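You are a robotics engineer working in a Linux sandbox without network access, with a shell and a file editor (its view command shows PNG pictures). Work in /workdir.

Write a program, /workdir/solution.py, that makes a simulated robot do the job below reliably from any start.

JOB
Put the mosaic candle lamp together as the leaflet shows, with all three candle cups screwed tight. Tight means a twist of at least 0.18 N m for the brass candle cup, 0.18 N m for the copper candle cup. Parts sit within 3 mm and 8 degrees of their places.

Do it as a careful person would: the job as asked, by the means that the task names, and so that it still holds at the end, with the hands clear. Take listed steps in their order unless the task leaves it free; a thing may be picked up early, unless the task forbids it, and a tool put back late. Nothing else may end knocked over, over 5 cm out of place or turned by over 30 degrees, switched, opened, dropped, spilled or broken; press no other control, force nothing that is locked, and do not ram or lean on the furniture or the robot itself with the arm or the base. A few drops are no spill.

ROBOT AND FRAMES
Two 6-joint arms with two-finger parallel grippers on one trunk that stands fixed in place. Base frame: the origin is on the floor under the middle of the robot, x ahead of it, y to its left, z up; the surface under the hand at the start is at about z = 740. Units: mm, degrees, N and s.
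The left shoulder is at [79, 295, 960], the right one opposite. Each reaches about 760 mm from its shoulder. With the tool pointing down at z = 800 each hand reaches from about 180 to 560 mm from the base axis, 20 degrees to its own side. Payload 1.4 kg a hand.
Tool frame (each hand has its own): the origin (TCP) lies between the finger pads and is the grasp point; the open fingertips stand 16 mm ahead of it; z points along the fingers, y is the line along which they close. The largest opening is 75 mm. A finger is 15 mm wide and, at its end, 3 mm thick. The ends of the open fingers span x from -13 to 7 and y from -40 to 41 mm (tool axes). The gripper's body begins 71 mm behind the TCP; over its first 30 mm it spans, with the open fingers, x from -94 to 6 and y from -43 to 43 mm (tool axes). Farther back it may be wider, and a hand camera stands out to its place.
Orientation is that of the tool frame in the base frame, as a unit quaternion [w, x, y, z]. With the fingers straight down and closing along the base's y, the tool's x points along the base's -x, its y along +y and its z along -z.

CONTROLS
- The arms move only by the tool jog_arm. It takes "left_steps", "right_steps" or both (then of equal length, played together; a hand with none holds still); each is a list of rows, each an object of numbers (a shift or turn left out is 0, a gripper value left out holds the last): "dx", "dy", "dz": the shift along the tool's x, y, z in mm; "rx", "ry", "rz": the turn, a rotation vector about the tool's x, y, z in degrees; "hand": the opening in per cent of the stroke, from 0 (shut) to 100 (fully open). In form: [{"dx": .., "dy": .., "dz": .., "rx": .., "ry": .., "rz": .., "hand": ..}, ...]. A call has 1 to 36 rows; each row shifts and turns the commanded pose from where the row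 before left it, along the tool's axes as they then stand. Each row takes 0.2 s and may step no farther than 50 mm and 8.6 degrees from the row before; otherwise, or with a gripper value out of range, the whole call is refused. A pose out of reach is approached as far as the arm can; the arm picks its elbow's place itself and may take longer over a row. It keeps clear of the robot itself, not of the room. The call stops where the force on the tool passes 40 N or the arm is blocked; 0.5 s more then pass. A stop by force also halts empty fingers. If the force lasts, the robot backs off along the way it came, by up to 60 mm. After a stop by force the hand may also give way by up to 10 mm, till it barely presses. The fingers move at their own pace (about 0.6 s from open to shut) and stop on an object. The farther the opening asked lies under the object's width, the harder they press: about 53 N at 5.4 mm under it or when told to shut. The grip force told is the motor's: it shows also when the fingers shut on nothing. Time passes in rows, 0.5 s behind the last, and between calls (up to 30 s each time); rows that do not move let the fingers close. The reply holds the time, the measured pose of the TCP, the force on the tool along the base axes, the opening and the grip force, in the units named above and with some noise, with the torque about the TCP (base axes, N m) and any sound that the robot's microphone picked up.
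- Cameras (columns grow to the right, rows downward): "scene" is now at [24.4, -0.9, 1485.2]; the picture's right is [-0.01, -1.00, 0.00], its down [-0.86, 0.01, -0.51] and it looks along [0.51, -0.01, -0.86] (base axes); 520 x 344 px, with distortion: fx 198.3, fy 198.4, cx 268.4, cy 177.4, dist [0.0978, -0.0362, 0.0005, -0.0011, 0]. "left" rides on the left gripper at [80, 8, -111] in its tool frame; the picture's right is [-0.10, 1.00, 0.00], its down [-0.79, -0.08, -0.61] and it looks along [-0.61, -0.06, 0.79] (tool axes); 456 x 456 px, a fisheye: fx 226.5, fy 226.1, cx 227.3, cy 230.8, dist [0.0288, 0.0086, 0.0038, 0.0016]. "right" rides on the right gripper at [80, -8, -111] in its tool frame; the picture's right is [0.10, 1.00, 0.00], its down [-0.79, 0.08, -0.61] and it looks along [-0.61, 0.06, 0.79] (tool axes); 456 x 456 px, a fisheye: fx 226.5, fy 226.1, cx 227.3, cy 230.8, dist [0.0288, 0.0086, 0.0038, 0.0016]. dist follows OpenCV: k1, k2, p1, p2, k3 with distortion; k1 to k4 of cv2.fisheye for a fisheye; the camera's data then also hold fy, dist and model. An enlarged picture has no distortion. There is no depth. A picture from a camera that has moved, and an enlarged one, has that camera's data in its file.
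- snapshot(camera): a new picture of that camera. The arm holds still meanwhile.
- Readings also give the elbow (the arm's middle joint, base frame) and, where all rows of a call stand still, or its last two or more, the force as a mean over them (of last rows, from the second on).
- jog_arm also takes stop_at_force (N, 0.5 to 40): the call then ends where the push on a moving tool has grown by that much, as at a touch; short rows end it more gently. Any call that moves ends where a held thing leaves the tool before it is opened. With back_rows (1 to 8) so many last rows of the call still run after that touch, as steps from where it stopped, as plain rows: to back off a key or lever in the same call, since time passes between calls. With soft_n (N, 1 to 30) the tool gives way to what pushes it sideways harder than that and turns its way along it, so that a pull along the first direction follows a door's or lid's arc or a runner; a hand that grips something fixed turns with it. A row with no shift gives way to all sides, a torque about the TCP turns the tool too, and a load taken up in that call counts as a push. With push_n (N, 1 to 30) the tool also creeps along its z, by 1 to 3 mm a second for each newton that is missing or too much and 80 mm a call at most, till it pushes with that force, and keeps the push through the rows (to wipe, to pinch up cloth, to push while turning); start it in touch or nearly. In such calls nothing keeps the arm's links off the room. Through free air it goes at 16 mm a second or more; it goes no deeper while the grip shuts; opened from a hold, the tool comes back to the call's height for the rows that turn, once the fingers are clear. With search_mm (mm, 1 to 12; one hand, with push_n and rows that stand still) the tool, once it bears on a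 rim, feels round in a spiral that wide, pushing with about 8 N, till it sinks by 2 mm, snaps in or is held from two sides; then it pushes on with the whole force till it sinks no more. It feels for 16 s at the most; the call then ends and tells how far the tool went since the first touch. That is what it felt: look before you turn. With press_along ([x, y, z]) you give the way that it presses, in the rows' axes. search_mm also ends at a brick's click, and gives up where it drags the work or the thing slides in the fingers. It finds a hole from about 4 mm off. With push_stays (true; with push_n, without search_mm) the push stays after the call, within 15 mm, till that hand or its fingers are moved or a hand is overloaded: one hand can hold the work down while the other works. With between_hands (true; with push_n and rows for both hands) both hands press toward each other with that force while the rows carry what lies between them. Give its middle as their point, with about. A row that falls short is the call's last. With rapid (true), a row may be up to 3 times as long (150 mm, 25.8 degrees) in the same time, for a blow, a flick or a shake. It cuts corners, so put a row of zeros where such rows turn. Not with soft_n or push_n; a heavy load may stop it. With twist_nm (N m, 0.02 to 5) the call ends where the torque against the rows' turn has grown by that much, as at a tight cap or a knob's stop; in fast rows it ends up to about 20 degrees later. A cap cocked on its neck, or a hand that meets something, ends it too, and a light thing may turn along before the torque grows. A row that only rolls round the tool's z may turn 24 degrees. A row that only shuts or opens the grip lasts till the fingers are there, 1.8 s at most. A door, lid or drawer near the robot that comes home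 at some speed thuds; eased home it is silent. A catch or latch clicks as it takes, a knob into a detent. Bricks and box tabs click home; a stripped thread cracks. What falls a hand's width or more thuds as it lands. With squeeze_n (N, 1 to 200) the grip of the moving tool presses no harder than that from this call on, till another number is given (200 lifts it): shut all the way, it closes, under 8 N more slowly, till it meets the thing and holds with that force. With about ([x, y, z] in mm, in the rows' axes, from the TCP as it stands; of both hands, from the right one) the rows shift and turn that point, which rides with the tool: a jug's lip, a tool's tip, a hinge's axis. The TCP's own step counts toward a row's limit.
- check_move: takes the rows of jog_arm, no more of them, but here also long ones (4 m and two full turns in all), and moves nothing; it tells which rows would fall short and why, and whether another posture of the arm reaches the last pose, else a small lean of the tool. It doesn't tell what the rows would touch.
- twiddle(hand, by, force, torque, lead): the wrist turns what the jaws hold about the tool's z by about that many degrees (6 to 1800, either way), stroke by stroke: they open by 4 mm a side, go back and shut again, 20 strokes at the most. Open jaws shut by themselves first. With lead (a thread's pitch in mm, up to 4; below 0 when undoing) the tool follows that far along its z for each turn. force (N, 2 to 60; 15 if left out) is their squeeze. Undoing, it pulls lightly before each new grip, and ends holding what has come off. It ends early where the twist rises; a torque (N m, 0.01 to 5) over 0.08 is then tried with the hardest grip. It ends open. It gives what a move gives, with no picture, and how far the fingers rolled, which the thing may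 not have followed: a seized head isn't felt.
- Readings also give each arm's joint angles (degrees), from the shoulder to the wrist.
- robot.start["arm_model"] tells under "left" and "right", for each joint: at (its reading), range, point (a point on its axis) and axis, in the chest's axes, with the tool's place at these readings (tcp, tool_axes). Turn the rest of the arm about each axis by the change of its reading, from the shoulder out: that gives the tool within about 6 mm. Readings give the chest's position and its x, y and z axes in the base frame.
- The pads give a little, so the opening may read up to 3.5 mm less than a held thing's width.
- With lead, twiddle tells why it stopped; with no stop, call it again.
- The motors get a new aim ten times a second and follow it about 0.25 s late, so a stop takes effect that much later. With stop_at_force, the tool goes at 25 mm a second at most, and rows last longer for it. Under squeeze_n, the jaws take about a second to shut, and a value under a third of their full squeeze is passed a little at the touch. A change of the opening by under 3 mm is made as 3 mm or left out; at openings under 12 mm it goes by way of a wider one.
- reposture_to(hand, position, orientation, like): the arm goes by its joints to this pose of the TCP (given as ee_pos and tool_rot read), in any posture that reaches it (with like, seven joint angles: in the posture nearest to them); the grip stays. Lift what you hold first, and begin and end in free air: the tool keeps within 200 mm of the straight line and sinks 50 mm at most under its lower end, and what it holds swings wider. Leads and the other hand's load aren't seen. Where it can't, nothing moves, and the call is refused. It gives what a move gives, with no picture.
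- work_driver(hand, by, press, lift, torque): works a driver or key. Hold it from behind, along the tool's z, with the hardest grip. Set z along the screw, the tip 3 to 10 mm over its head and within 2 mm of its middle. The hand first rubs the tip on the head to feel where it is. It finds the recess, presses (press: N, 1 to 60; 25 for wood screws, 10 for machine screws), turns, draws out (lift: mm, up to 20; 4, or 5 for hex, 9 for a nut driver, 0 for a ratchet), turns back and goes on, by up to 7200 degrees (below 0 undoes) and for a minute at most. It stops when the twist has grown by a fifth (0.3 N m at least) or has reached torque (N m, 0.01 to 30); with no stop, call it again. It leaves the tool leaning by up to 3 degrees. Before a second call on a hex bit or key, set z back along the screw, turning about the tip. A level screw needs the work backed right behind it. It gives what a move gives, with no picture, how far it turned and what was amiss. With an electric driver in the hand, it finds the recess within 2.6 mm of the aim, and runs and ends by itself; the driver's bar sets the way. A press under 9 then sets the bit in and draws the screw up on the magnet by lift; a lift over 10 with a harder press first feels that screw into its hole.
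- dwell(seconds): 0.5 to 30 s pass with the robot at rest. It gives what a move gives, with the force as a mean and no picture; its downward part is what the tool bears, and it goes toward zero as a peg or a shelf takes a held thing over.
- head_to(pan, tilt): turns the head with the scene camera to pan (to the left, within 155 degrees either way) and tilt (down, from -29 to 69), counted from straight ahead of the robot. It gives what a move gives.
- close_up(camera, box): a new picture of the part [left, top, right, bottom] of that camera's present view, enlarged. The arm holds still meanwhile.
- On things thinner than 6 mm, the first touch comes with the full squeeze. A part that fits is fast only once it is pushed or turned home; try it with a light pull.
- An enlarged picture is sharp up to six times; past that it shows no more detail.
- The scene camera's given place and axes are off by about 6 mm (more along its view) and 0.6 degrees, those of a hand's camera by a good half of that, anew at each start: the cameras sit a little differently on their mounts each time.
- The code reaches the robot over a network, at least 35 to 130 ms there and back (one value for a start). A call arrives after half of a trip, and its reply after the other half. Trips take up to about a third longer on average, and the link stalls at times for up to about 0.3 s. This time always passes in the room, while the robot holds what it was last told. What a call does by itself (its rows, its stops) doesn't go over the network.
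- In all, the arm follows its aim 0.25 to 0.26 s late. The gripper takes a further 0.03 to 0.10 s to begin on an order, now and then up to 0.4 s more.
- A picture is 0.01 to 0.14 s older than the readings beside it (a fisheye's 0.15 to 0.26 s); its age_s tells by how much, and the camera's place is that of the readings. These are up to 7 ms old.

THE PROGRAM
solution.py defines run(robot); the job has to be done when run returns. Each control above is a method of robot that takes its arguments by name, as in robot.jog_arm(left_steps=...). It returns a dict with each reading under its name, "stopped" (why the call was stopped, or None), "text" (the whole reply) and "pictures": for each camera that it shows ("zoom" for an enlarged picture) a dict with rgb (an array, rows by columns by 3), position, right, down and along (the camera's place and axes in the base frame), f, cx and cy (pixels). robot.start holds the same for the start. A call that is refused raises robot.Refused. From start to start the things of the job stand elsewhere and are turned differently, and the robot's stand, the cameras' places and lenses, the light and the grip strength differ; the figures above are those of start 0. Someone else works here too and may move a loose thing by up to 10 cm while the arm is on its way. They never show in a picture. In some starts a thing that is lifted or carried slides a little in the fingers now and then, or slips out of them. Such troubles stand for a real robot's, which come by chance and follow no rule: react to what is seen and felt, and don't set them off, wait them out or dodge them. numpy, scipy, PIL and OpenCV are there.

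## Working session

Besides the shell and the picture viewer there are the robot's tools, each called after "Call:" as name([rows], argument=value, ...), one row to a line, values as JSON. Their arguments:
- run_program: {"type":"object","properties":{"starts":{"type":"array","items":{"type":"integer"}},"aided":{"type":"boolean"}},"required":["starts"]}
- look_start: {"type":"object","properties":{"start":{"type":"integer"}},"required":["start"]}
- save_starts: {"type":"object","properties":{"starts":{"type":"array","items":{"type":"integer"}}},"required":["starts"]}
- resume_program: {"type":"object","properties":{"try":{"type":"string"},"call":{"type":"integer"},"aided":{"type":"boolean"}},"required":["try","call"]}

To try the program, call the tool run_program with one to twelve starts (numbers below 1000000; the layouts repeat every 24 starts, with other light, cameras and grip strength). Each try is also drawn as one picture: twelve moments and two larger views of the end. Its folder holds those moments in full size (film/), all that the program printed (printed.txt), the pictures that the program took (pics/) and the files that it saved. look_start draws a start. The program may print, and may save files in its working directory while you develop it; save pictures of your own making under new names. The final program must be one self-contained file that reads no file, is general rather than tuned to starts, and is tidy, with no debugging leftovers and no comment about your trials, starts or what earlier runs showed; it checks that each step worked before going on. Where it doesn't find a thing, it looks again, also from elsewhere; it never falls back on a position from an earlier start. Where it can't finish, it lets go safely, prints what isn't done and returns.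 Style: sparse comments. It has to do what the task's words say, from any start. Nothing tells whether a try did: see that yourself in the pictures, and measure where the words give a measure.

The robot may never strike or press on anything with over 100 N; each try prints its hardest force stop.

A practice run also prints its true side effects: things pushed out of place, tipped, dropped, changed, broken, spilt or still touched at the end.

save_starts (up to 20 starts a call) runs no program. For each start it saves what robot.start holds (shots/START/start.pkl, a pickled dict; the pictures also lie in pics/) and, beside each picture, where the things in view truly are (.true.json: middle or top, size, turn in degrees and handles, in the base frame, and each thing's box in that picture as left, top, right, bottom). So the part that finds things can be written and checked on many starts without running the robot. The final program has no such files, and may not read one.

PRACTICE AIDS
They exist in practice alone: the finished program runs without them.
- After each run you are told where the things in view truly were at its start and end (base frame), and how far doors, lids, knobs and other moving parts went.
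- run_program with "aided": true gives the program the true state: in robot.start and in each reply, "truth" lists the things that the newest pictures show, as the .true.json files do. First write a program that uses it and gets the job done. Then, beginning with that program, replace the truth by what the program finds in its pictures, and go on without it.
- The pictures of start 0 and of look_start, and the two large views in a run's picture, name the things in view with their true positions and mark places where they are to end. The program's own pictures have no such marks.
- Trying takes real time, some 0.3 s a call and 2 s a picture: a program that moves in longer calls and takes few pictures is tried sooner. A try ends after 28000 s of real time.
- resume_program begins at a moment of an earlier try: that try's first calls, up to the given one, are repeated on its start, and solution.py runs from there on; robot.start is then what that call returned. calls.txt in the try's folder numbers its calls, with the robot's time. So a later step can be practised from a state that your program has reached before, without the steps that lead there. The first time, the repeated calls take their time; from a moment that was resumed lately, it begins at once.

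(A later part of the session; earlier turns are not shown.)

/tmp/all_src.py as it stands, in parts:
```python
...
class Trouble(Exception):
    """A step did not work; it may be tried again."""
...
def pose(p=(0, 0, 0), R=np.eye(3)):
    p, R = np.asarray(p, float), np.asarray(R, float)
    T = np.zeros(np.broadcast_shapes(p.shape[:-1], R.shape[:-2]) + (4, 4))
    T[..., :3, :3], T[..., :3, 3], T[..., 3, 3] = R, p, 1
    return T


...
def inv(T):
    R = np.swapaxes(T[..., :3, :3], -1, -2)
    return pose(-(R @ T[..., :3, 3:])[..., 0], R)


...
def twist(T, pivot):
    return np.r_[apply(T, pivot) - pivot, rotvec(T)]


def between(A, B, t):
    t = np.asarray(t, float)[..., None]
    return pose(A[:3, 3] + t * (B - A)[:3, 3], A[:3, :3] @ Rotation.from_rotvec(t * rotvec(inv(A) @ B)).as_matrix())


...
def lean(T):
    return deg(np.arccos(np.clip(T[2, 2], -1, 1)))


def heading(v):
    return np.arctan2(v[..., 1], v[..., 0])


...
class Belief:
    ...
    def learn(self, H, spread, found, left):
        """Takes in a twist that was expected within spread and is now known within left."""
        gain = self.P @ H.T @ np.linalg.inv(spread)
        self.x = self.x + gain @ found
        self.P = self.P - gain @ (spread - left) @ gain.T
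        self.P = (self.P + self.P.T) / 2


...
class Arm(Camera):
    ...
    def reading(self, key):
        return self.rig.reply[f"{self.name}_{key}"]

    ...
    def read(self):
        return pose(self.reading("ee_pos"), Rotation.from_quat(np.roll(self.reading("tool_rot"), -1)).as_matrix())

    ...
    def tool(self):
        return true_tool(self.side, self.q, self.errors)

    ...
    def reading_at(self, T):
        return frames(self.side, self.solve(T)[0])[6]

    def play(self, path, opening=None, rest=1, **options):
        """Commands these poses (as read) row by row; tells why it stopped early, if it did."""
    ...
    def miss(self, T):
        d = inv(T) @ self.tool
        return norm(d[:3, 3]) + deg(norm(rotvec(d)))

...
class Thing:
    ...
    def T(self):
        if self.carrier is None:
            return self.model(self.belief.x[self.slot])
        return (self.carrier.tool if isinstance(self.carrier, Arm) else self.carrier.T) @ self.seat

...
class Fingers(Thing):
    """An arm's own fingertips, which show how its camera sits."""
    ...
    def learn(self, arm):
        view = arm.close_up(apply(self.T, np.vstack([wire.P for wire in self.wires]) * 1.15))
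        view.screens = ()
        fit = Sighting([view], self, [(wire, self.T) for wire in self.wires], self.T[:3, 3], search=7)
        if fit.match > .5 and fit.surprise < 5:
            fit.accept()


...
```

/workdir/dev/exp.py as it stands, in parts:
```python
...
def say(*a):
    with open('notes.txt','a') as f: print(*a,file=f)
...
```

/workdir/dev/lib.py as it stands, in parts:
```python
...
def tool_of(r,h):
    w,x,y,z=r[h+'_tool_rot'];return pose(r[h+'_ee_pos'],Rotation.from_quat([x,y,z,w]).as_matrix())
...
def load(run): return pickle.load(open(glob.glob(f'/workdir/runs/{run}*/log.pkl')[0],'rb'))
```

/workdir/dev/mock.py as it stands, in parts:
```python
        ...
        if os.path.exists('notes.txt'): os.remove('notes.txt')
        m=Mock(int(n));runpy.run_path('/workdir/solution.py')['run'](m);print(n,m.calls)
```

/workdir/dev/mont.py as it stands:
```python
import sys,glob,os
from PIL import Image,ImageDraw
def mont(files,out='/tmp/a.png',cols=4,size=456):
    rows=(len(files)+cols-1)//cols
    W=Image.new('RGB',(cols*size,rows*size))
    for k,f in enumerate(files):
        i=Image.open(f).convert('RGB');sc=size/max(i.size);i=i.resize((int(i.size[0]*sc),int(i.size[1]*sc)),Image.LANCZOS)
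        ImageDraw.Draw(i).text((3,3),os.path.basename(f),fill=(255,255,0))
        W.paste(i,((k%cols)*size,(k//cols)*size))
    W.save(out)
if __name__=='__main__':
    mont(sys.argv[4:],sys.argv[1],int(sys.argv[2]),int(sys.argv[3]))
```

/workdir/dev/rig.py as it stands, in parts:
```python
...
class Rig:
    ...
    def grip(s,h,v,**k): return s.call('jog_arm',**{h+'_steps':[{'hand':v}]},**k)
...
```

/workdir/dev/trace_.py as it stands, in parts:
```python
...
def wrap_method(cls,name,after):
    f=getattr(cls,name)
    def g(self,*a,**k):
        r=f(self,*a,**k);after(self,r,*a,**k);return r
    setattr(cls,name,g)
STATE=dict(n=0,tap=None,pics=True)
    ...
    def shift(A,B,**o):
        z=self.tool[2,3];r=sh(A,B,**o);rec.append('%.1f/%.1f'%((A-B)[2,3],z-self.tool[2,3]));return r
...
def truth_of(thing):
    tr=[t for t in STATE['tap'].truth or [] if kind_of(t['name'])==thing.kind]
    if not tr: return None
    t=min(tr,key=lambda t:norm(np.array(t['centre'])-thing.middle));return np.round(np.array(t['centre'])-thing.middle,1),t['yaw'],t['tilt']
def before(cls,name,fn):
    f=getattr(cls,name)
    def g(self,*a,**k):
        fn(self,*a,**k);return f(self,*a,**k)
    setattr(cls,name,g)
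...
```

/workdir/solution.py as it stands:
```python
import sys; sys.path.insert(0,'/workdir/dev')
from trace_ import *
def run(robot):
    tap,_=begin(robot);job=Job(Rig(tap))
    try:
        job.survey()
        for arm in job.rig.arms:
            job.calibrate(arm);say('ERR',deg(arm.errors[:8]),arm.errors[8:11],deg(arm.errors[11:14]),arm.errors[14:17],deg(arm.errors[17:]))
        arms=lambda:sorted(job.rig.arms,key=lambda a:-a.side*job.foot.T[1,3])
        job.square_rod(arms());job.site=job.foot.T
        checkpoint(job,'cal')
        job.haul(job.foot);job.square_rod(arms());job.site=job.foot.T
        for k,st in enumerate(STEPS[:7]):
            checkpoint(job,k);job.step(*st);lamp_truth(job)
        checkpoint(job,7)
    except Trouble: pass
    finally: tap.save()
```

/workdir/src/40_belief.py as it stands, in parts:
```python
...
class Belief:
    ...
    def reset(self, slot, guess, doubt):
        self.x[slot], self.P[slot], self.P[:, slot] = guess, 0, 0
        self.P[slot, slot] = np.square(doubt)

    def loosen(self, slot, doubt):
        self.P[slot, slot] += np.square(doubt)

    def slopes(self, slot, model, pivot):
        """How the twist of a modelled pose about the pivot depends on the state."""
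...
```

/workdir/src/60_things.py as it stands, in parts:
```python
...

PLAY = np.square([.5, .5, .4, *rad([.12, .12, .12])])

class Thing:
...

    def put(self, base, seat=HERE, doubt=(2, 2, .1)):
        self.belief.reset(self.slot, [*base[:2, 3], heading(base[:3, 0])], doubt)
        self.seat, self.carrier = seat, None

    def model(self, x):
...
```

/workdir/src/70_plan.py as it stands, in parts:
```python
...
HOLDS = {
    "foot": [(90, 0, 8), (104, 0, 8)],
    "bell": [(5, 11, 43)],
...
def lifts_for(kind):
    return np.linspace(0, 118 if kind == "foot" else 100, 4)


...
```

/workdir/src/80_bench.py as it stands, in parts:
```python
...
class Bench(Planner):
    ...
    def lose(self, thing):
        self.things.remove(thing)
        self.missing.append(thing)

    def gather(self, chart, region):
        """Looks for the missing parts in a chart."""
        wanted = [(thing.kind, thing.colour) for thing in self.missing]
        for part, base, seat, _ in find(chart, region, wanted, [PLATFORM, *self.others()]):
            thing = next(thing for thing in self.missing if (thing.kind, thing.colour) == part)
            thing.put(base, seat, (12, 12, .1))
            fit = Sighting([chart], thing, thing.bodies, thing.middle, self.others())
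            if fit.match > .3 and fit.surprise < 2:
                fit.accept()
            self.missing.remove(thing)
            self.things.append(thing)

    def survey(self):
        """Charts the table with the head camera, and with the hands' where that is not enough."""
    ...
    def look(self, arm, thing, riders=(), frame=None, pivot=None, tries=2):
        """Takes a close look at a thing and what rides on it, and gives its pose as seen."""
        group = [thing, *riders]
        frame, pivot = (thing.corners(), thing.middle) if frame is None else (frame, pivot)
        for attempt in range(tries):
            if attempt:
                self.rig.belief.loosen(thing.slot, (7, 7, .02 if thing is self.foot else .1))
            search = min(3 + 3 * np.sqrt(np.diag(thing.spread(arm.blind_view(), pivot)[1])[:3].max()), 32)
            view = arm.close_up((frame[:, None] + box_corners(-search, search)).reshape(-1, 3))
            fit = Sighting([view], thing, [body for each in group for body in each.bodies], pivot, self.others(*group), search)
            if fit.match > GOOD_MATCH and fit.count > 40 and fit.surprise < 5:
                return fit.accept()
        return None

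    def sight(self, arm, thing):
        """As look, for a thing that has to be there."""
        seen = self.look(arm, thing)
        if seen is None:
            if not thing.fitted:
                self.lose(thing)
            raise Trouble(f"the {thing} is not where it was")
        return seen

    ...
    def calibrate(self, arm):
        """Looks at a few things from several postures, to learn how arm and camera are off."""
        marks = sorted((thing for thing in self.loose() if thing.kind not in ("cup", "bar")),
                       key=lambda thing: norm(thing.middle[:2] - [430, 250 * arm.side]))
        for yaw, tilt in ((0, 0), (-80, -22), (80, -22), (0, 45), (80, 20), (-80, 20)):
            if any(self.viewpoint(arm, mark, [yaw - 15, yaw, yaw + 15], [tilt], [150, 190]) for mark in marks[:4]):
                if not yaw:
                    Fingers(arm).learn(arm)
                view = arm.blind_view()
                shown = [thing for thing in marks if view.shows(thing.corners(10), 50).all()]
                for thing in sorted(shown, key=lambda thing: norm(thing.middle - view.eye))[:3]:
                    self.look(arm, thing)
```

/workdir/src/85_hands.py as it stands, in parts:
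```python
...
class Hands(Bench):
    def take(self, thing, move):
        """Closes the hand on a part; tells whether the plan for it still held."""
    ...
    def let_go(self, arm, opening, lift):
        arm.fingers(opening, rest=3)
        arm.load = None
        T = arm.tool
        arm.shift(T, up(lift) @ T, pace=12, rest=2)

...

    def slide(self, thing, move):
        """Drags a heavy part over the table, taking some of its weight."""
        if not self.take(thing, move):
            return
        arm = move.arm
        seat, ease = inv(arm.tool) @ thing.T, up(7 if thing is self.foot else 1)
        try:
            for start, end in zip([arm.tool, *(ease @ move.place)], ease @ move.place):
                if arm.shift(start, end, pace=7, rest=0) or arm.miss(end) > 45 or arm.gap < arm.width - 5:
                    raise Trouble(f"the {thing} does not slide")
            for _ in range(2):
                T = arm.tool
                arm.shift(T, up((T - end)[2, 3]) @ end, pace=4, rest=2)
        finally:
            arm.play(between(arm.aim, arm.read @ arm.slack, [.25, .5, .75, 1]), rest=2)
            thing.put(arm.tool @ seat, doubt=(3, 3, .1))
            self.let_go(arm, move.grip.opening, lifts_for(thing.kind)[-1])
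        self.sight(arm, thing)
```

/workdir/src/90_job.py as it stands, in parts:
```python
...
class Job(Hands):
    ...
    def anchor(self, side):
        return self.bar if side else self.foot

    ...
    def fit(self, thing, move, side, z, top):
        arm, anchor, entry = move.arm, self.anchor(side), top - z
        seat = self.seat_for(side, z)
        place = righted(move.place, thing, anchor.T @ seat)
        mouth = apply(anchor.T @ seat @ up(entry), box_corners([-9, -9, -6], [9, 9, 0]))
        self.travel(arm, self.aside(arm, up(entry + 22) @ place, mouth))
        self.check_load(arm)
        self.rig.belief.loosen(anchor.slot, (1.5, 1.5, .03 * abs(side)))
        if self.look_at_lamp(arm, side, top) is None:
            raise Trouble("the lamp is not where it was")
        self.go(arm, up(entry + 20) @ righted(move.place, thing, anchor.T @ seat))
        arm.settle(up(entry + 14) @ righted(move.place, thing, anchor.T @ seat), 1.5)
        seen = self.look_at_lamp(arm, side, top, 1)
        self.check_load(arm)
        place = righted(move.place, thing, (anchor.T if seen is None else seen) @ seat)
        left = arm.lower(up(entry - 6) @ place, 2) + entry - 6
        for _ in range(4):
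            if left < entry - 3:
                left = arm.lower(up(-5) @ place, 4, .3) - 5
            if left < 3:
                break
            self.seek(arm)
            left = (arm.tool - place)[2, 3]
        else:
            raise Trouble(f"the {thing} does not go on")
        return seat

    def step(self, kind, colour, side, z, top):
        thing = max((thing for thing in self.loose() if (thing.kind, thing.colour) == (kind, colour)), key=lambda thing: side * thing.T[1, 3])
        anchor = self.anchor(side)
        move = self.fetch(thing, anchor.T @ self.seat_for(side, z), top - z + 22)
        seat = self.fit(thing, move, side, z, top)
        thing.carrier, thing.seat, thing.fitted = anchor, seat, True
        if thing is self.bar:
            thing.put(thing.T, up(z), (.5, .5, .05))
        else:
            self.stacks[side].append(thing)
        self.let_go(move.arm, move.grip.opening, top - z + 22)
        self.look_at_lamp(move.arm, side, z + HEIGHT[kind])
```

```bash
cd /workdir; tail -16 runs/014_start3/notes.txt | cut -c1-220; python3 - <<'E'
import sys; sys.path.insert(0,'/workdir/dev')
from lib import *
log=load('018_start3')
T0=tool_of(log[69][2],'left')
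for k in range(69,80):
    r=log[k][2];T=tool_of(r,'left');print(k,twist(T@inv(T0),T0[:3,3])*[1,1,1,57.3,57.3,57.3],r['left_joint angles'],r['left_ft_torque'])
print(log[76][2]['text'])
for k,(n,a,r) in enumerate(log):
    for t in r.get('truth') or []:
        if 'blue' in t['name'] and t['centre'][1]<-100: print(k,t['centre'],end='; ')
E
python3 dev/mont.py /tmp/a.png 3 600 $(ls runs/018_start3/film/* | tail -6)
```

```text
shut miss [-0.22 -0.18 -0.16 -0.06  0.13  0.2 ] F [-0.4, 0.3, 3.5] [-0.11, -0.15, 0.03] gap 30.0
lifted miss [ 1.53 -0.16 -6.65 -0.07  0.13  0.2 ] F [1.0, 0.1, -3.7] [-0.04, -0.03, 0.01] gap 30.0
[([421.0, 420.0, 805.0], 169.0, 0)] [0.67, 0.2, -4.13]
look foot 0.88 [-0.95  0.72 -0.01  0.1   0.   -0.11] sd [0.48 0.42 0.74 0.2  0.15 1.16]
shut miss [-0.42  0.51  2.03 -0.3  -0.2   0.14] F [0.1, -1.7, 1.0] [0.26, -0.09, 0.04] gap 7.3
lift miss [-2.35  3.1   4.49  0.46  0.42  0.23] F [-2.6, 1.5, -15.8] [-0.14, -0.11, -0.06] gap 7.3
[([362.0, 68.0, 827.0], -67.0, 1)]
lift miss [-6.74  6.3  10.39  1.47  1.92  0.3 ] F [-1.8, 1.8, -18.6] [-0.05, 0.02, -0.02] gap 7.3
[([356.0, 73.0, 833.0], -67.0, 3)]
lift miss [-6.37  5.99 18.17  1.53  2.02  0.19] F [-1.0, 0.4, -17.3] [-0.03, -0.01, -0.03] gap 7.3
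[([356.0, 73.0, 840.0], -67.0, 3)]
lift miss [-6.12  5.48 27.87  1.53  2.02  0.19] F [-0.6, -0.7, -18.4] [0.03, -0.01, -0.06] gap 7.3
[([357.0, 73.0, 849.0], -67.0, 3)]
moved miss [-4.31  5.21 32.06  1.84  1.57  0.01] F [1.5, -1.3, -16.9] [-0.04, -0.01, -0.05] gap 7.3
[([290.0, 33.0, 854.0], -67.0, 3)]
down miss [-6.34  7.84  3.89  1.05  1.09  0.24] F [-2.2, 1.6, -0.5] [-0.3, -0.24, -0.01] gap 7.3
69 [0. 0. 0. 0. 0. 0.] [29.4, 18.6, 0.0, 127.4, 1.6, 65.7, -29.9] [-0.16, -0.15, 0.1]
70 [-1.5  -3.    1.7   0.67 -0.51 -0.82] [30.2, 18.3, 0.0, 127.1, 2.3, 66.4, -30.4] [-0.58, -0.06, 0.28]
71 [-2.9  -5.6   3.5   1.36 -1.6  -2.77] [31.0, 18.1, 0.0, 126.9, 2.9, 66.8, -32.1] [-0.42, 0.01, 0.22]
72 [-4.7  -9.8   5.1   2.06 -3.22 -5.89] [31.9, 17.9, 0.0, 126.6, 3.5, 66.7, -35.0] [-0.05, 0.42, -0.06]
73 [ -6.7  -14.3    6.4    2.45  -4.66  -8.57] [32.8, 17.7, 0.0, 126.5, 3.7, 66.7, -37.3] [0.07, 0.36, -0.13]
74 [ -8.3  -17.7    7.2    3.01  -5.55 -10.81] [33.6, 17.7, 0.0, 126.2, 4.4, 66.8, -39.1] [-0.15, 0.22, -0.01]
75 [-10.2  -21.4    8.2    3.98  -6.76 -13.17] [34.6, 17.6, 0.0, 125.7, 5.2, 67.3, -41.2] [0.08, 0.19, -0.07]
76 [-11.8  -25.8    9.4    4.48  -8.03 -16.14] [35.4, 17.7, 0.0, 125.2, 6.0, 67.3, -43.9] [0.16, 0.29, -0.18]
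77 [ -8.2  -23.2    9.7    4.61  -8.21 -15.03] [34.9, 17.7, 0.0, 125.3, 5.4, 67.7, -43.3] [-0.37, 0.66, -0.06]
78 [ -4.5  -20.8    8.9    5.68  -8.91 -14.88] [34.9, 17.9, 0.0, 125.1, 5.5, 68.9, -43.9] [-0.12, 0.46, -0.01]
79 [ -8.3  -25.4  123.7    4.92  -8.81 -16.35] [35.3, 6.8, 0.0, 109.6, 32.3, 67.7, -44.7] [0.01, -0.06, 0.0]
time: 126.1
left_ee_pos: [358.9, 43.3, 831.0]
left_tool_rot: [0.276, 0.643, 0.693, -0.17]
left_wrist_force: [7.5, 10.9, 6.7]
left_ft_torque: [0.16, 0.29, -0.18]
left_finger_gap: 7.9
left_grip_force: 60.0
left_joint angles: [35.4, 17.7, 0.0, 125.2, 6.0, 67.3, -43.9]
left_elbow: [141.9, 242.1, 1210.9]
right_ee_pos: [240.7, -463.9, 1045.4]
right_tool_rot: [0.122, 0.406, 0.905, -0.048]
right_wrist_force: [0.8, 0.0, -0.2]
right_ft_torque: [-0.03, -0.03, -0.02]
right_finger_gap: 60.1
right_grip_force: 0.0
right_joint angles: [-42.7, -8.5, 0.0, 96.7, 76.8, 90.8, 5.5]
right_elbow: [46.0, -286.9, 1221.0]
left joints allow a turn about the tool's z of: [70.0, -170.0]
chest position: [0.0, 0.1, 959.9]
chest axes: [[1.0, 0.0, -0.0002], [0.0, 1.0, -0.0002], [0.0002, 0.0002, 1.0]]
head pan, tilt: [0.0, 58.0]
0 [511.0, -233.0, 780.0]; 1 [511.0, -233.0, 780.0]; 2 [511.0, -233.0, 780.0]; 3 [511.0, -233.0, 780.0]; 4 [511.0, -233.0, 780.0]; 5 [511.0, -233.0, 780.0]; 6 [511.0, -233.0, 780.0]; 7 [511.0, -233.0, 780.0]; 8 [511.0, -233.0, 780.0]; 9 [511.0, -233.0, 780.0]; 10 [511.0, -233.0, 780.0]; 11 [511.0, -233.0, 780.0]; 12 [511.0, -233.0, 780.0]; 13 [511.0, -233.0, 780.0]; 14 [511.0, -233.0, 780.0]; 15 [511.0, -233.0, 780.0]; 16 [511.0, -233.0, 780.0]; 17 [511.0, -233.0, 780.0]; 18 [511.0, -233.0, 780.0]; 19 [511.0, -233.0, 780.0]; 20 [511.0, -233.0, 780.0]; 21 [511.0, -233.0, 780.0]; 22 [511.0, -233.0, 780.0]; 23 [511.0, -233.0, 780.0]; 24 [511.0, -233.0, 780.0];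 25 [511.0, -233.0, 780.0]; 26 [511.0, -233.0, 780.0]; 27 [511.0, -233.0, 780.0]; 28 [511.0, -233.0, 780.0]; 29 [511.0, -233.0, 780.0]; 30 [511.0, -233.0, 780.0]; 31 [511.0, -233.0, 780.0]; 32 [511.0, -233.0, 780.0]; 33 [511.0, -233.0, 780.0]; 34 [511.0, -233.0, 780.0]; 35 [511.0, -233.0, 780.0]; 36 [511.0, -233.0, 780.0]; 37 [511.0, -233.0, 780.0]; 38 [555.0, -307.0, 780.0]; 39 [555.0, -307.0, 780.0]; 40 [555.0, -307.0, 780.0]; 41 [555.0, -307.0, 780.0]; 42 [555.0, -307.0, 780.0]; 43 [555.0, -307.0, 780.0]; 44 [555.0, -307.0, 780.0]; 45 [555.0, -307.0, 780.0]; 46 [555.0, -307.0, 780.0]; 47 [555.0, -307.0, 780.0]; 48 [555.0, -307.0, 780.0]; 49 [555.0, -307.0, 780.0]; 50 [555.0, -307.0, 780.0]; 51 [555.0, -307.0, 780.0]; 52 [555.0, -307.0, 780.0]; 53 [555.0, -307.0, 780.0]; 54 [555.0, -307.0, 780.0]; 55 [555.0, -307.0, 780.0]; 56 [555.0, -307.0, 780.0]; 57 [555.0, -307.0, 780.0]; 58 [555.0, -307.0, 780.0]; 59 [555.0, -307.0, 780.0]; 60 [555.0, -307.0, 780.0]; 61 [555.0, -307.0, 780.0]; 62 [555.0, -307.0, 780.0]; 63 [555.0, -307.0, 780.0]; 64 [555.0, -307.0, 780.0]; 65 [555.0, -307.0, 780.0]; 66 [555.0, -307.0, 780.0]; 67 [555.0, -307.0, 780.0]; 68 [555.0, -307.0, 780.0]; 69 [555.0, -307.0, 780.0]; 70 [555.0, -307.0, 780.0]; 71 [555.0, -307.0, 780.0]; 72 [555.0, -307.0, 780.0]; 73 [555.0, -307.0, 780.0]; 74 [555.0, -307.0, 780.0]; 75 [555.0, -307.0, 780.0]; 76 [555.0, -307.0, 780.0]; 77 [555.0, -307.0, 780.0]; 78 [555.0, -307.0, 780.0]; 79 [555.0, -307.0, 780.0]; 
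```

```bash
cd /workdir; python3 - <<'E'
s=open('src/85_hands.py').read()
a=s.index('    def slide(')
s=s[:a]+'''    def slide(self, thing, move):
        """Drags a heavy part over the table. The hand bears most of the foot's weight, or it would tip."""
        if not self.take(thing, move):
            return
        arm, at = move.arm, move.arm.tool
        seat, level, share = inv(at) @ thing.T, at[2, 3], 13 if thing is self.foot else 0
        path = [at] * 5 * bool(share) + [T for a, b in zip([at, *move.place], move.place) for T in between(a, b, [.5, 1])]
        try:
            for T in path + [path[-1]] * 3:
                ease = np.clip((arm.reading("wrist_force")[2] + share) / 2, -3, np.clip(level + 8 - arm.tool[2, 3], 0, 4)) if share else 0
                lag = (T - arm.tool)[:3, 3] * [1, 1, 0]
                start = pose(-lag / 2) @ at if T is path[-1] is at else at
                if arm.shift(start, up(ease) @ T, pace=7, rest=0) or norm(lag) > 60 or arm.gap < arm.width - 5:
                    raise Trouble(f"the {thing} does not slide")
                at = T
        finally:
            for _ in range(2):
                arm.play(between(arm.aim, up(level - arm.tool[2, 3]) @ arm.read @ arm.slack, np.linspace(.2, 1, 5)), rest=2)
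            thing.put(arm.tool @ seat, doubt=(4, 4, .1))
            self.let_go(arm, move.grip.opening, lifts_for(thing.kind)[-1])
        self.sight(arm, thing)
'''
open('src/85_hands.py','w').write(s)
s=open('src/70_plan.py').read()
s=s.replace('"foot": [(90, 0, 8), (104, 0, 8)]','"foot": [(60, 0, 8), (90, 0, 8), (104, 0, 8)]')
s=s.replace('118 if kind == "foot"','140 if kind == "foot"')
open('src/70_plan.py','w').write(s)
s=open('src/80_bench.py').read()
s=s.replace('''                if not yaw:
                    Fingers(arm).learn(arm)
''','''                if not yaw and not tilt:
                    Fingers(arm).learn(arm)
''')
s=s.replace('''                    self.look(arm, thing)
''','''                    if self.look(arm, thing) is None:
                        marks.remove(thing)
                        self.lose(thing)
''')
open('src/80_bench.py','w').write(s)
s=open('solution.py').read()
s=s.replace("        arms=lambda","        if job.missing: job.survey()\n        arms=lambda")
open('solution.py','w').write(s)
E
cat >> dev/trace_.py <<'E'
def _slide(s,t,m): STATE['mark']=len(STATE['tap'].log)
def _slid(s,r,t,m):
    h=m.arm.name;L=[r for n,a,r in STATE['tap'].log[STATE['mark']:] if n=='jog_arm' and r[h+'_grip_force']>5]
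    if L:
        T0=tool_of(L[0],h);say('  slid',' | '.join('z%.0f t%.0f F%.0f,%.0f'%((tool_of(r,h)-T0)[2,3],lean(tool_of(r,h)@inv(T0)),np.hypot(*r[h+'_wrist_force'][:2]),r[h+'_wrist_force'][2]) for r in L[::2]),'goal',m.goal[:2,3],deg(heading(m.goal[:3,0])),'is',t.T[:2,3],truth_of(t))
before(Hands,'slide',_slide);wrap_method(Hands,'slide',_slid)
E
```

```text
(no output)
```

Call:
run_program(starts=[3], aided=true)

```text
start 3: the program ran to its end; ended at 275 s after 200 calls; force stops 0; side effects: none; picture: runs/019_start3/film.png
truly, at the start (base frame, mm): lamp foot middle [365.0, 64.0, 826.0], turned -66.0 degrees; brass bell middle [394.0, -120.0, 753.0], turned 3.0 degrees; painted ball middle [577.0, 135.0, 762.0], turned -16.0 degrees; arm bar middle [420.0, 420.0, 752.0], turned 169.0 degrees; brass column middle [503.0, -72.0, 762.0], turned -124.0 degrees; drip pan middle [550.0, 303.0, 746.0], turned -149.0 degrees; short candle middle [649.0, -326.0, 761.0], turned -90.0 degrees; blue mosaic shade middle [686.0, -25.0, 780.0], turned 2.0 degrees; drip pan middle [447.0, 292.0, 746.0], turned 169.0 degrees; short candle middle [445.0, -370.0, 761.0], turned -3.0 degrees; blue mosaic shade middle [511.0, -233.0, 780.0], turned -2.0 degrees; drip pan middle [643.0, 308.0, 746.0], turned 176.0 degrees; short candle middle [495.0, 27.0, 761.0], turned -115.0 degrees; red mosaic shade middle [273.0, -326.0, 780.0], turned -57.0 degrees; brass candle cup middle [634.0, 45.0, 754.0], turned 88.0 degrees; brass candle cup middle [474.0, -143.0, 754.0], turned -166.0 degrees
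truly, at the end (base frame, mm): lamp foot middle [291.0, 11.0, 826.0], turned -92.0 degrees; brass bell middle [291.0, 12.0, 785.0], turned 20.0 degrees; painted ball middle [577.0, 135.0, 762.0], turned -16.0 degrees; arm bar middle [420.0, 420.0, 752.0], turned 169.0 degrees; brass column middle [503.0, -72.0, 762.0], turned -124.0 degrees; drip pan middle [550.0, 303.0, 746.0], turned -149.0 degrees; short candle middle [649.0, -326.0, 761.0], turned -90.0 degrees; blue mosaic shade middle [686.0, -25.0, 780.0], turned 2.0 degrees; drip pan middle [447.0, 292.0, 746.0], turned 169.0 degrees; short candle middle [445.0, -370.0, 761.0], turned -3.0 degrees; blue mosaic shade middle [511.0, -233.0, 780.0], turned -2.0 degrees; drip pan middle [643.0, 308.0, 746.0], turned 176.0 degrees; short candle middle [495.0, 27.0, 761.0], turned -115.0 degrees; red mosaic shade middle [273.0, -326.0, 780.0], turned -57.0 degrees; brass candle cup middle [634.0, 45.0, 754.0], turned 88.0 degrees; brass candle cup middle [474.0, -143.0, 754.0], turned -166.0 degrees
```

```bash
cd /workdir; sed -n '/CHECKPOINT cal/,$p' runs/019_start3/notes.txt | grep -v square_rod | cut -c1-330
```

```text
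CHECKPOINT cal call 57
TAKE 57 brass foot [367.  62. 826.] left -66/61 > -96/61 [290.   0. 740.] w 8 cost 4
  fit 0059_40_look brass foot m0.60 n 120 s7 [ 0.22  0.64 -0.55  0.1  -0.03 -0.01]
  fit 0062_41_look brass foot m0.78 n 250 s7 [ 0.74  0.1  -3.34  0.16  0.11 -0.09]
  lower 66 4.0/4.5 4.0/3.5 2.0/2.9 left -2.0 miss [-0.42  0.45 -1.95  0.12  0.15 -0.05] F [-0.9, 0.4, 1.9]
  took True gap 7.9 truth (array([-1.6,  1.6, -0.2]), -66.0, 0)
  fit 0102_42_look brass foot m0.78 n 122 s16 [ 2.06  2.94  0.49 -0.05  0.01 -0.21]
  slid z0 t0 F0,2 | z1 t0 F6,-11 | z1 t1 F6,-11 | z2 t1 F4,-14 | z2 t2 F3,-10 | z4 t3 F5,-10 | z5 t4 F4,-13 | z6 t4 F2,-11 | z8 t4 F4,-14 | z8 t4 F4,-11 | z9 t5 F4,-11 | z10 t5 F4,-11 | z10 t5 F2,-13 | z10 t5 F0,-13 | z10 t5 F6,-8 | z10 t5 F2,-13 | z6 t3 F15,11 goal [290.   0.] 83.64969426233222 is [290.87  10.03] (array([ 0.1, 
  fit 0104_43_look brass foot m0.87 n 314 s8 [ 0.47 -3.33  1.15 -0.14 -0.08  1.88]
  square 177.95853453086457 (array([-0.1,  3.4, -0.2]), -92.0, 0)
CHECKPOINT 0 call 105
TAKE 105 brass bell [ 394. -122.  753.] right -79/-21 > -62/-21 [291.   8. 772.] w 43 cost 11
  fit 0108_53_look brass bell m0.89 n 487 s6 [ 1.08  1.09 -2.14  0.09  0.11 -0.06]
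  fit 0111_54_look brass bell m0.89 n 548 s5 [ 0.25  0.26 -0.99  0.05  0.07 -0.05]
  fit 0113_55_look brass bell m0.88 n 556 s5 [ 0.15 -0.65 -0.42  0.02  0.07  0.01]
  lower 116 4.0/4.6 2.6/2.2 left 0.4 miss [-0.2   0.12  0.38  0.08  0.17 -0.06] F [-0.1, 0.5, 0.1]
  took True gap 40.6 truth (array([0.5, 2.2, 0. ]), 3.0, 0)
  fit 0119_56_in_hand brass bell m0.70 n 490 s4 [ 0.55  0.56  1.04 -0.96 -0.13 -0.03]
  seat True gap 40.6 mid [2.68 0.64 6.74] lean 0.6
  fit 0121_57_in_hand brass bell m0.65 n 493 s4 [-0.15  0.3   0.25 -0.02 -0.05  0.  ]
  seat True gap 40.6 mid [3.08 0.65 6.63] lean 0.6
  fit 0122_58_look brass foot m0.94 n 445 s9 [-0.46  1.34  1.34  0.05  0.05 -0.16]
  fit 0130_59_look brass foot m0.90 n 189 s5 [-0.09  0.16  0.97  0.07  0.06  0.01]
  fit 0131_60_in_hand brass bell m0.64 n 489 s4 [ 0.08 -0.62  0.44  0.2  -0.02  0.01]
  seat True gap 40.6 mid [2.74 0.44 6.  ] lean 0.3
  lower 142 2.0/2.0 2.0/0.5 2.0/0.6 2.0/1.2 2.0/2.3 2.0/1.8 2.0/2.1 2.0/1.5 2.0/2.5 2.0/1.5 2.0/3.3 left 0.7 miss [ 0.43  0.33  0.66  0.03 -0.08 -0.21] F [1.3, 1.1, 0.1]
  lower 179 4.0/3.3 4.0/3.4 4.0/4.0 4.0/3.4 4.0/4.3 4.0/3.9 4.0/4.2 4.0/3.7 4.0/4.2 4.0/5.9 4.0/3.2 4.0/3.9 4.0/3.8 4.0/5.4 4.0/2.1 4.0/4.0 4.0/3.9 4.0/3.9 4.0/3.6 4.0/6.3 4.0/3.4 4.0/2.8 4.0/5.7 4.0/3.6 4.0/4.2 4.0/4.2 4.0/3.4 4.0/3.3 4.0/4.7 4.0/2.7 4.0/3.9 4.0/3.7 4.0/4.3 4.0/4.4 4.0/1.1 4.0/0.6 -5.7/-1.1 left 5.2 miss [-0.88
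  fit 0182_61_look brass foot m0.78 n 679 s5 [ 0.02 -0.03  0.55 -0.1  -0.15  0.08]
  LAMP [291.0, 11.0, 826.0] -92.0 0 [('bell', 0.0, 1.0, 45.0, 0)]
CHECKPOINT 1 call 182
TAKE 182 painted ball [579. 135. 762.] left 100/-19 > 57/-19 [291.   9. 798.] w 50 cost 12
  fit 0185_62_look painted ball m0.67 n 717 s6 [ 3.27  1.26  3.65  0.09 -0.07  0.25]
  fit 0186_63_look painted ball m0.75 n 438 s24 [ 3.42  1.33  2.63 -0.03 -0.07  0.67]
  fit 0189_64_look painted ball m0.60 n 770 s5 [-1.41  1.52  2.16  0.08 -0.11 -4.17]
  fit 0190_65_look painted ball m0.88 n 395 s24 [-1.52  1.54  1.45 -0.04 -0.04  1.45]
  fit 0192_66_look painted ball m0.69 n 693 s5 [-1.34 -0.46  1.17 -0.09 -0.09 10.68]
  lower 200 4.0/1.0 4.0/-0.1 -4.1/-2.8 left 7.4 miss [ 0.69  3.98  7.36 -0.68 -0.07 -3.49] F [-0.1, 0.5, -2.3]
TROUBLE 200 the hand does not get down to the painted ball
```

```bash
cd /workdir; python3 - <<'E'
s=open('src/85_hands.py').read()
a=s.index('    def slide(')
s=s[:a]+'''    def slide(self, thing, move):
        """Drags a heavy part over the table. The hand bears most of the foot's weight, or it would tip."""
        if not self.take(thing, move):
            return
        arm, at = move.arm, move.arm.tool
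        seat, level, share = inv(at) @ thing.T, at[2, 3], 13 if thing is self.foot else 0
        path = [T for a, b in zip([at, *move.place], move.place) for T in between(a, b, [.5, 1])]
        try:
            for T in [at] * 5 + path + path[-1:] * 4:
                rise = arm.tool[2, 3] - level
                ease = np.clip((arm.reading("wrist_force")[2] + share) / 2, -3, np.clip(6 - rise, 0, 4)) if share else 0
                start = between(up(level - at[2, 3]) @ at, up(-rise) @ arm.tool, .3)
                if arm.shift(start, up(level + ease - T[2, 3]) @ T, pace=7, rest=0) or arm.miss(T) > 60 or arm.gap < arm.width - 5:
                    raise Trouble(f"the {thing} does not slide")
                at = T
        finally:
            flat = pose(((arm.tool - at) @ seat)[:3, 3] * [1, 1, 0]) @ at
            arm.play(between(arm.aim, arm.reading_at(flat) @ arm.slack, np.linspace(.125, 1, 8)), rest=2)
            thing.put(arm.tool @ seat, doubt=4)
            self.let_go(arm, move.grip.opening, lifts_for(thing.kind)[-1])
        self.sight(arm, thing)
'''
open('src/85_hands.py','w').write(s)
s=open('src/60_things.py').read()
s=s.replace("PLAY = np.square([.5, .5, .4, *rad([.12, .12, .12])])","PLAY = np.square([.8, .8, 1, *rad([.12, .12, .12])])")
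s=s.replace('''    def put(self, base, seat=HERE, doubt=(2, 2, .1)):
        self.belief.reset(self.slot, [*base[:2, 3], heading(base[:3, 0])], doubt)
        self.seat, self.carrier = seat, None
''','''    def put(self, base, seat=HERE, doubt=2):
        self.seat, self.carrier = seat, None
        self.belief.reset(self.slot, [*base[:2, 3], heading(base[:3, 0])], 0)
        self.loosen(doubt)

    def loosen(self, doubt):
        turns = .02 if abs(self.seat[2, 2]) < .9 or self.kind == "bar" else .002 * (self.kind == "foot")
        self.belief.P[self.slot, self.slot] += np.square([doubt, doubt, doubt * turns])
''')
open('src/60_things.py','w').write(s)
s=open('src/40_belief.py').read()
s=s.replace('''    def loosen(self, slot, doubt):
        self.P[slot, slot] += np.square(doubt)

''','')
open('src/40_belief.py','w').write(s)
s=open('src/80_bench.py').read()
s=s.replace("thing.put(base, seat, (12, 12, .1))","thing.put(base, seat, 12)")
s=s.replace("self.rig.belief.loosen(thing.slot, (7, 7, .02 if thing is self.foot else .1))","thing.loosen(7)")
open('src/80_bench.py','w').write(s)
s=open('src/90_job.py').read()
s=s.replace("self.rig.belief.loosen(anchor.slot, (1.5, 1.5, .03 * abs(side)))","anchor.loosen(1.5)")
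s=s.replace("thing.put(thing.T, up(z), (.5, .5, .05))","thing.put(thing.T, up(z), 1.5)")
open('src/90_job.py','w').write(s)
E
cat > dev/notes.sh <<'E'
#!/bin/bash
# notes.sh RUN FROM : condensed notes
f=$(ls -d /workdir/runs/$1*)/notes.txt
sed -n "/$2/,\$p" $f | grep -v square_rod | python3 -c "
import sys,re
for l in sys.stdin:
    l=re.sub(r' +',' ',l.rstrip()).replace('[ ','[').replace('array','').replace('brass ','')
    m=re.match(r' lower (\d+) (.*) left(.*)',l)
    if m:
        s=m[2].split()
        if len(s)>12: l=' lower %s (%d) ..%s left%s'%(m[1],len(s),' '.join(s[-5:]),m[3])
    if '$3'=='' and l.startswith(' fit'):
        if float(re.search(r' m(\d\.\d+)',l)[1])>.5: continue
    print(l[:420])
"
E
chmod +x dev/notes.sh
```

```text
(no output)
```

Call:
run_program(starts=[3,0], aided=true)

```text
start 3: the program ran to its end; ended at 689 s after 506 calls; force stops 0; side effects: none; picture: runs/020_start3/film.png
truly, at the start (base frame, mm): lamp foot middle [365.0, 64.0, 826.0], turned -66.0 degrees; brass bell middle [394.0, -120.0, 753.0], turned 3.0 degrees; painted ball middle [577.0, 135.0, 762.0], turned -16.0 degrees; arm bar middle [420.0, 420.0, 752.0], turned 169.0 degrees; brass column middle [503.0, -72.0, 762.0], turned -124.0 degrees; drip pan middle [550.0, 303.0, 746.0], turned -149.0 degrees; short candle middle [649.0, -326.0, 761.0], turned -90.0 degrees; blue mosaic shade middle [686.0, -25.0, 780.0], turned 2.0 degrees; drip pan middle [447.0, 292.0, 746.0], turned 169.0 degrees; short candle middle [445.0, -370.0, 761.0], turned -3.0 degrees; blue mosaic shade middle [511.0, -233.0, 780.0], turned -2.0 degrees; drip pan middle [643.0, 308.0, 746.0], turned 176.0 degrees; short candle middle [495.0, 27.0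, 761.0], turned -115.0 degrees; red mosaic shade middle [273.0, -326.0, 780.0], turned -57.0 degrees; brass candle cup middle [634.0, 45.0, 754.0], turned 88.0 degrees; brass candle cup middle [474.0, -143.0, 754.0], turned -166.0 degrees
truly, at the end (base frame, mm): lamp foot middle [287.0, 5.0, 826.0], turned -96.0 degrees; brass bell middle [286.0, 5.0, 785.0], turned 17.0 degrees; painted ball middle [287.0, 4.0, 820.0], turned -50.0 degrees; arm bar middle [287.0, 5.0, 854.0], turned 85.0 degrees; brass column middle [287.0, 4.0, 876.0], turned -59.0 degrees; drip pan middle [286.0, 5.0, 905.0], turned 156.0 degrees; short candle middle [649.0, -326.0, 761.0], turned -90.0 degrees; blue mosaic shade middle [686.0, -25.0, 780.0], turned 2.0 degrees; drip pan middle [278.0, -90.0, 860.0], turned 104.0 degrees; short candle middle [445.0, -370.0, 761.0], turned -3.0 degrees; blue mosaic shade middle [511.0, -233.0, 780.0], turned -2.0 degrees; drip pan middle [295.0, 99.0, 860.0], turned 11.0 degrees; short candle middle [495.0, 27.0, 761.0], turned -115.0 degrees; red mosaic shade middle [273.0, -326.0, 780.0], turned -57.0 degrees; brass candle cup middle [634.0, 45.0, 754.0], turned 88.0 degrees; brass candle cup middle [474.0, -143.0, 754.0], turned -166.0 degrees

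start 0: the program ran to its end; ended at 123 s after 67 calls; force stops 0; side effects: none; picture: runs/020_start0/film.png
truly, at the start (base frame, mm): lamp foot middle [551.0, 66.0, 826.0], turned 158.0 degrees; brass bell middle [315.0, 102.0, 753.0], turned -36.0 degrees; painted ball middle [444.0, 223.0, 762.0], turned 76.0 degrees; arm bar middle [638.0, 380.0, 752.0], turned 91.0 degrees; brass column middle [314.0, -72.0, 762.0], turned -115.0 degrees; drip pan middle [412.0, 447.0, 746.0], turned 72.0 degrees; short candle middle [414.0, -78.0, 761.0], turned -155.0 degrees; blue mosaic shade middle [577.0, -92.0, 780.0], turned 2.0 degrees; drip pan middle [262.0, 261.0, 746.0], turned 96.0 degrees; short candle middle [423.0, 157.0, 761.0], turned -99.0 degrees; blue mosaic shade middle [693.0, -252.0, 780.0], turned -42.0 degrees; drip pan middle [567.0, 275.0, 746.0], turned -1.0 degrees; short candle middle [382.0, -320.0, 761.0], turned 63.0 degrees; red mosaic shade middle [491.0, -124.0, 780.0], turned -101.0 degrees; brass candle cup middle [672.0, -86.0, 754.0], turned 140.0 degrees; brass candle cup middle [673.0, -160.0, 754.0], turned 72.0 degrees
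truly, at the end (base frame, mm): lamp foot middle [551.0, 66.0, 826.0], turned 158.0 degrees; brass bell middle [315.0, 102.0, 753.0], turned -36.0 degrees; painted ball middle [444.0, 223.0, 762.0], turned 76.0 degrees; arm bar middle [638.0, 380.0, 752.0], turned 91.0 degrees; brass column middle [247.0, -133.0, 762.0], turned -115.0 degrees; drip pan middle [412.0, 447.0, 746.0], turned 72.0 degrees; short candle middle [414.0, -78.0, 761.0], turned -155.0 degrees; blue mosaic shade middle [577.0, -92.0, 780.0], turned 2.0 degrees; drip pan middle [262.0, 261.0, 746.0], turned 96.0 degrees; short candle middle [423.0, 157.0, 761.0], turned -99.0 degrees; blue mosaic shade middle [693.0, -252.0, 780.0], turned -42.0 degrees; drip pan middle [567.0, 275.0, 746.0], turned -1.0 degrees; short candle middle [382.0, -320.0, 761.0], turned 63.0 degrees; red mosaic shade middle [491.0, -124.0, 780.0], turned -101.0 degrees; brass candle cup middle [672.0, -86.0, 754.0], turned 140.0 degrees; brass candle cup middle [673.0, -160.0, 754.0], turned 72.0 degrees
```

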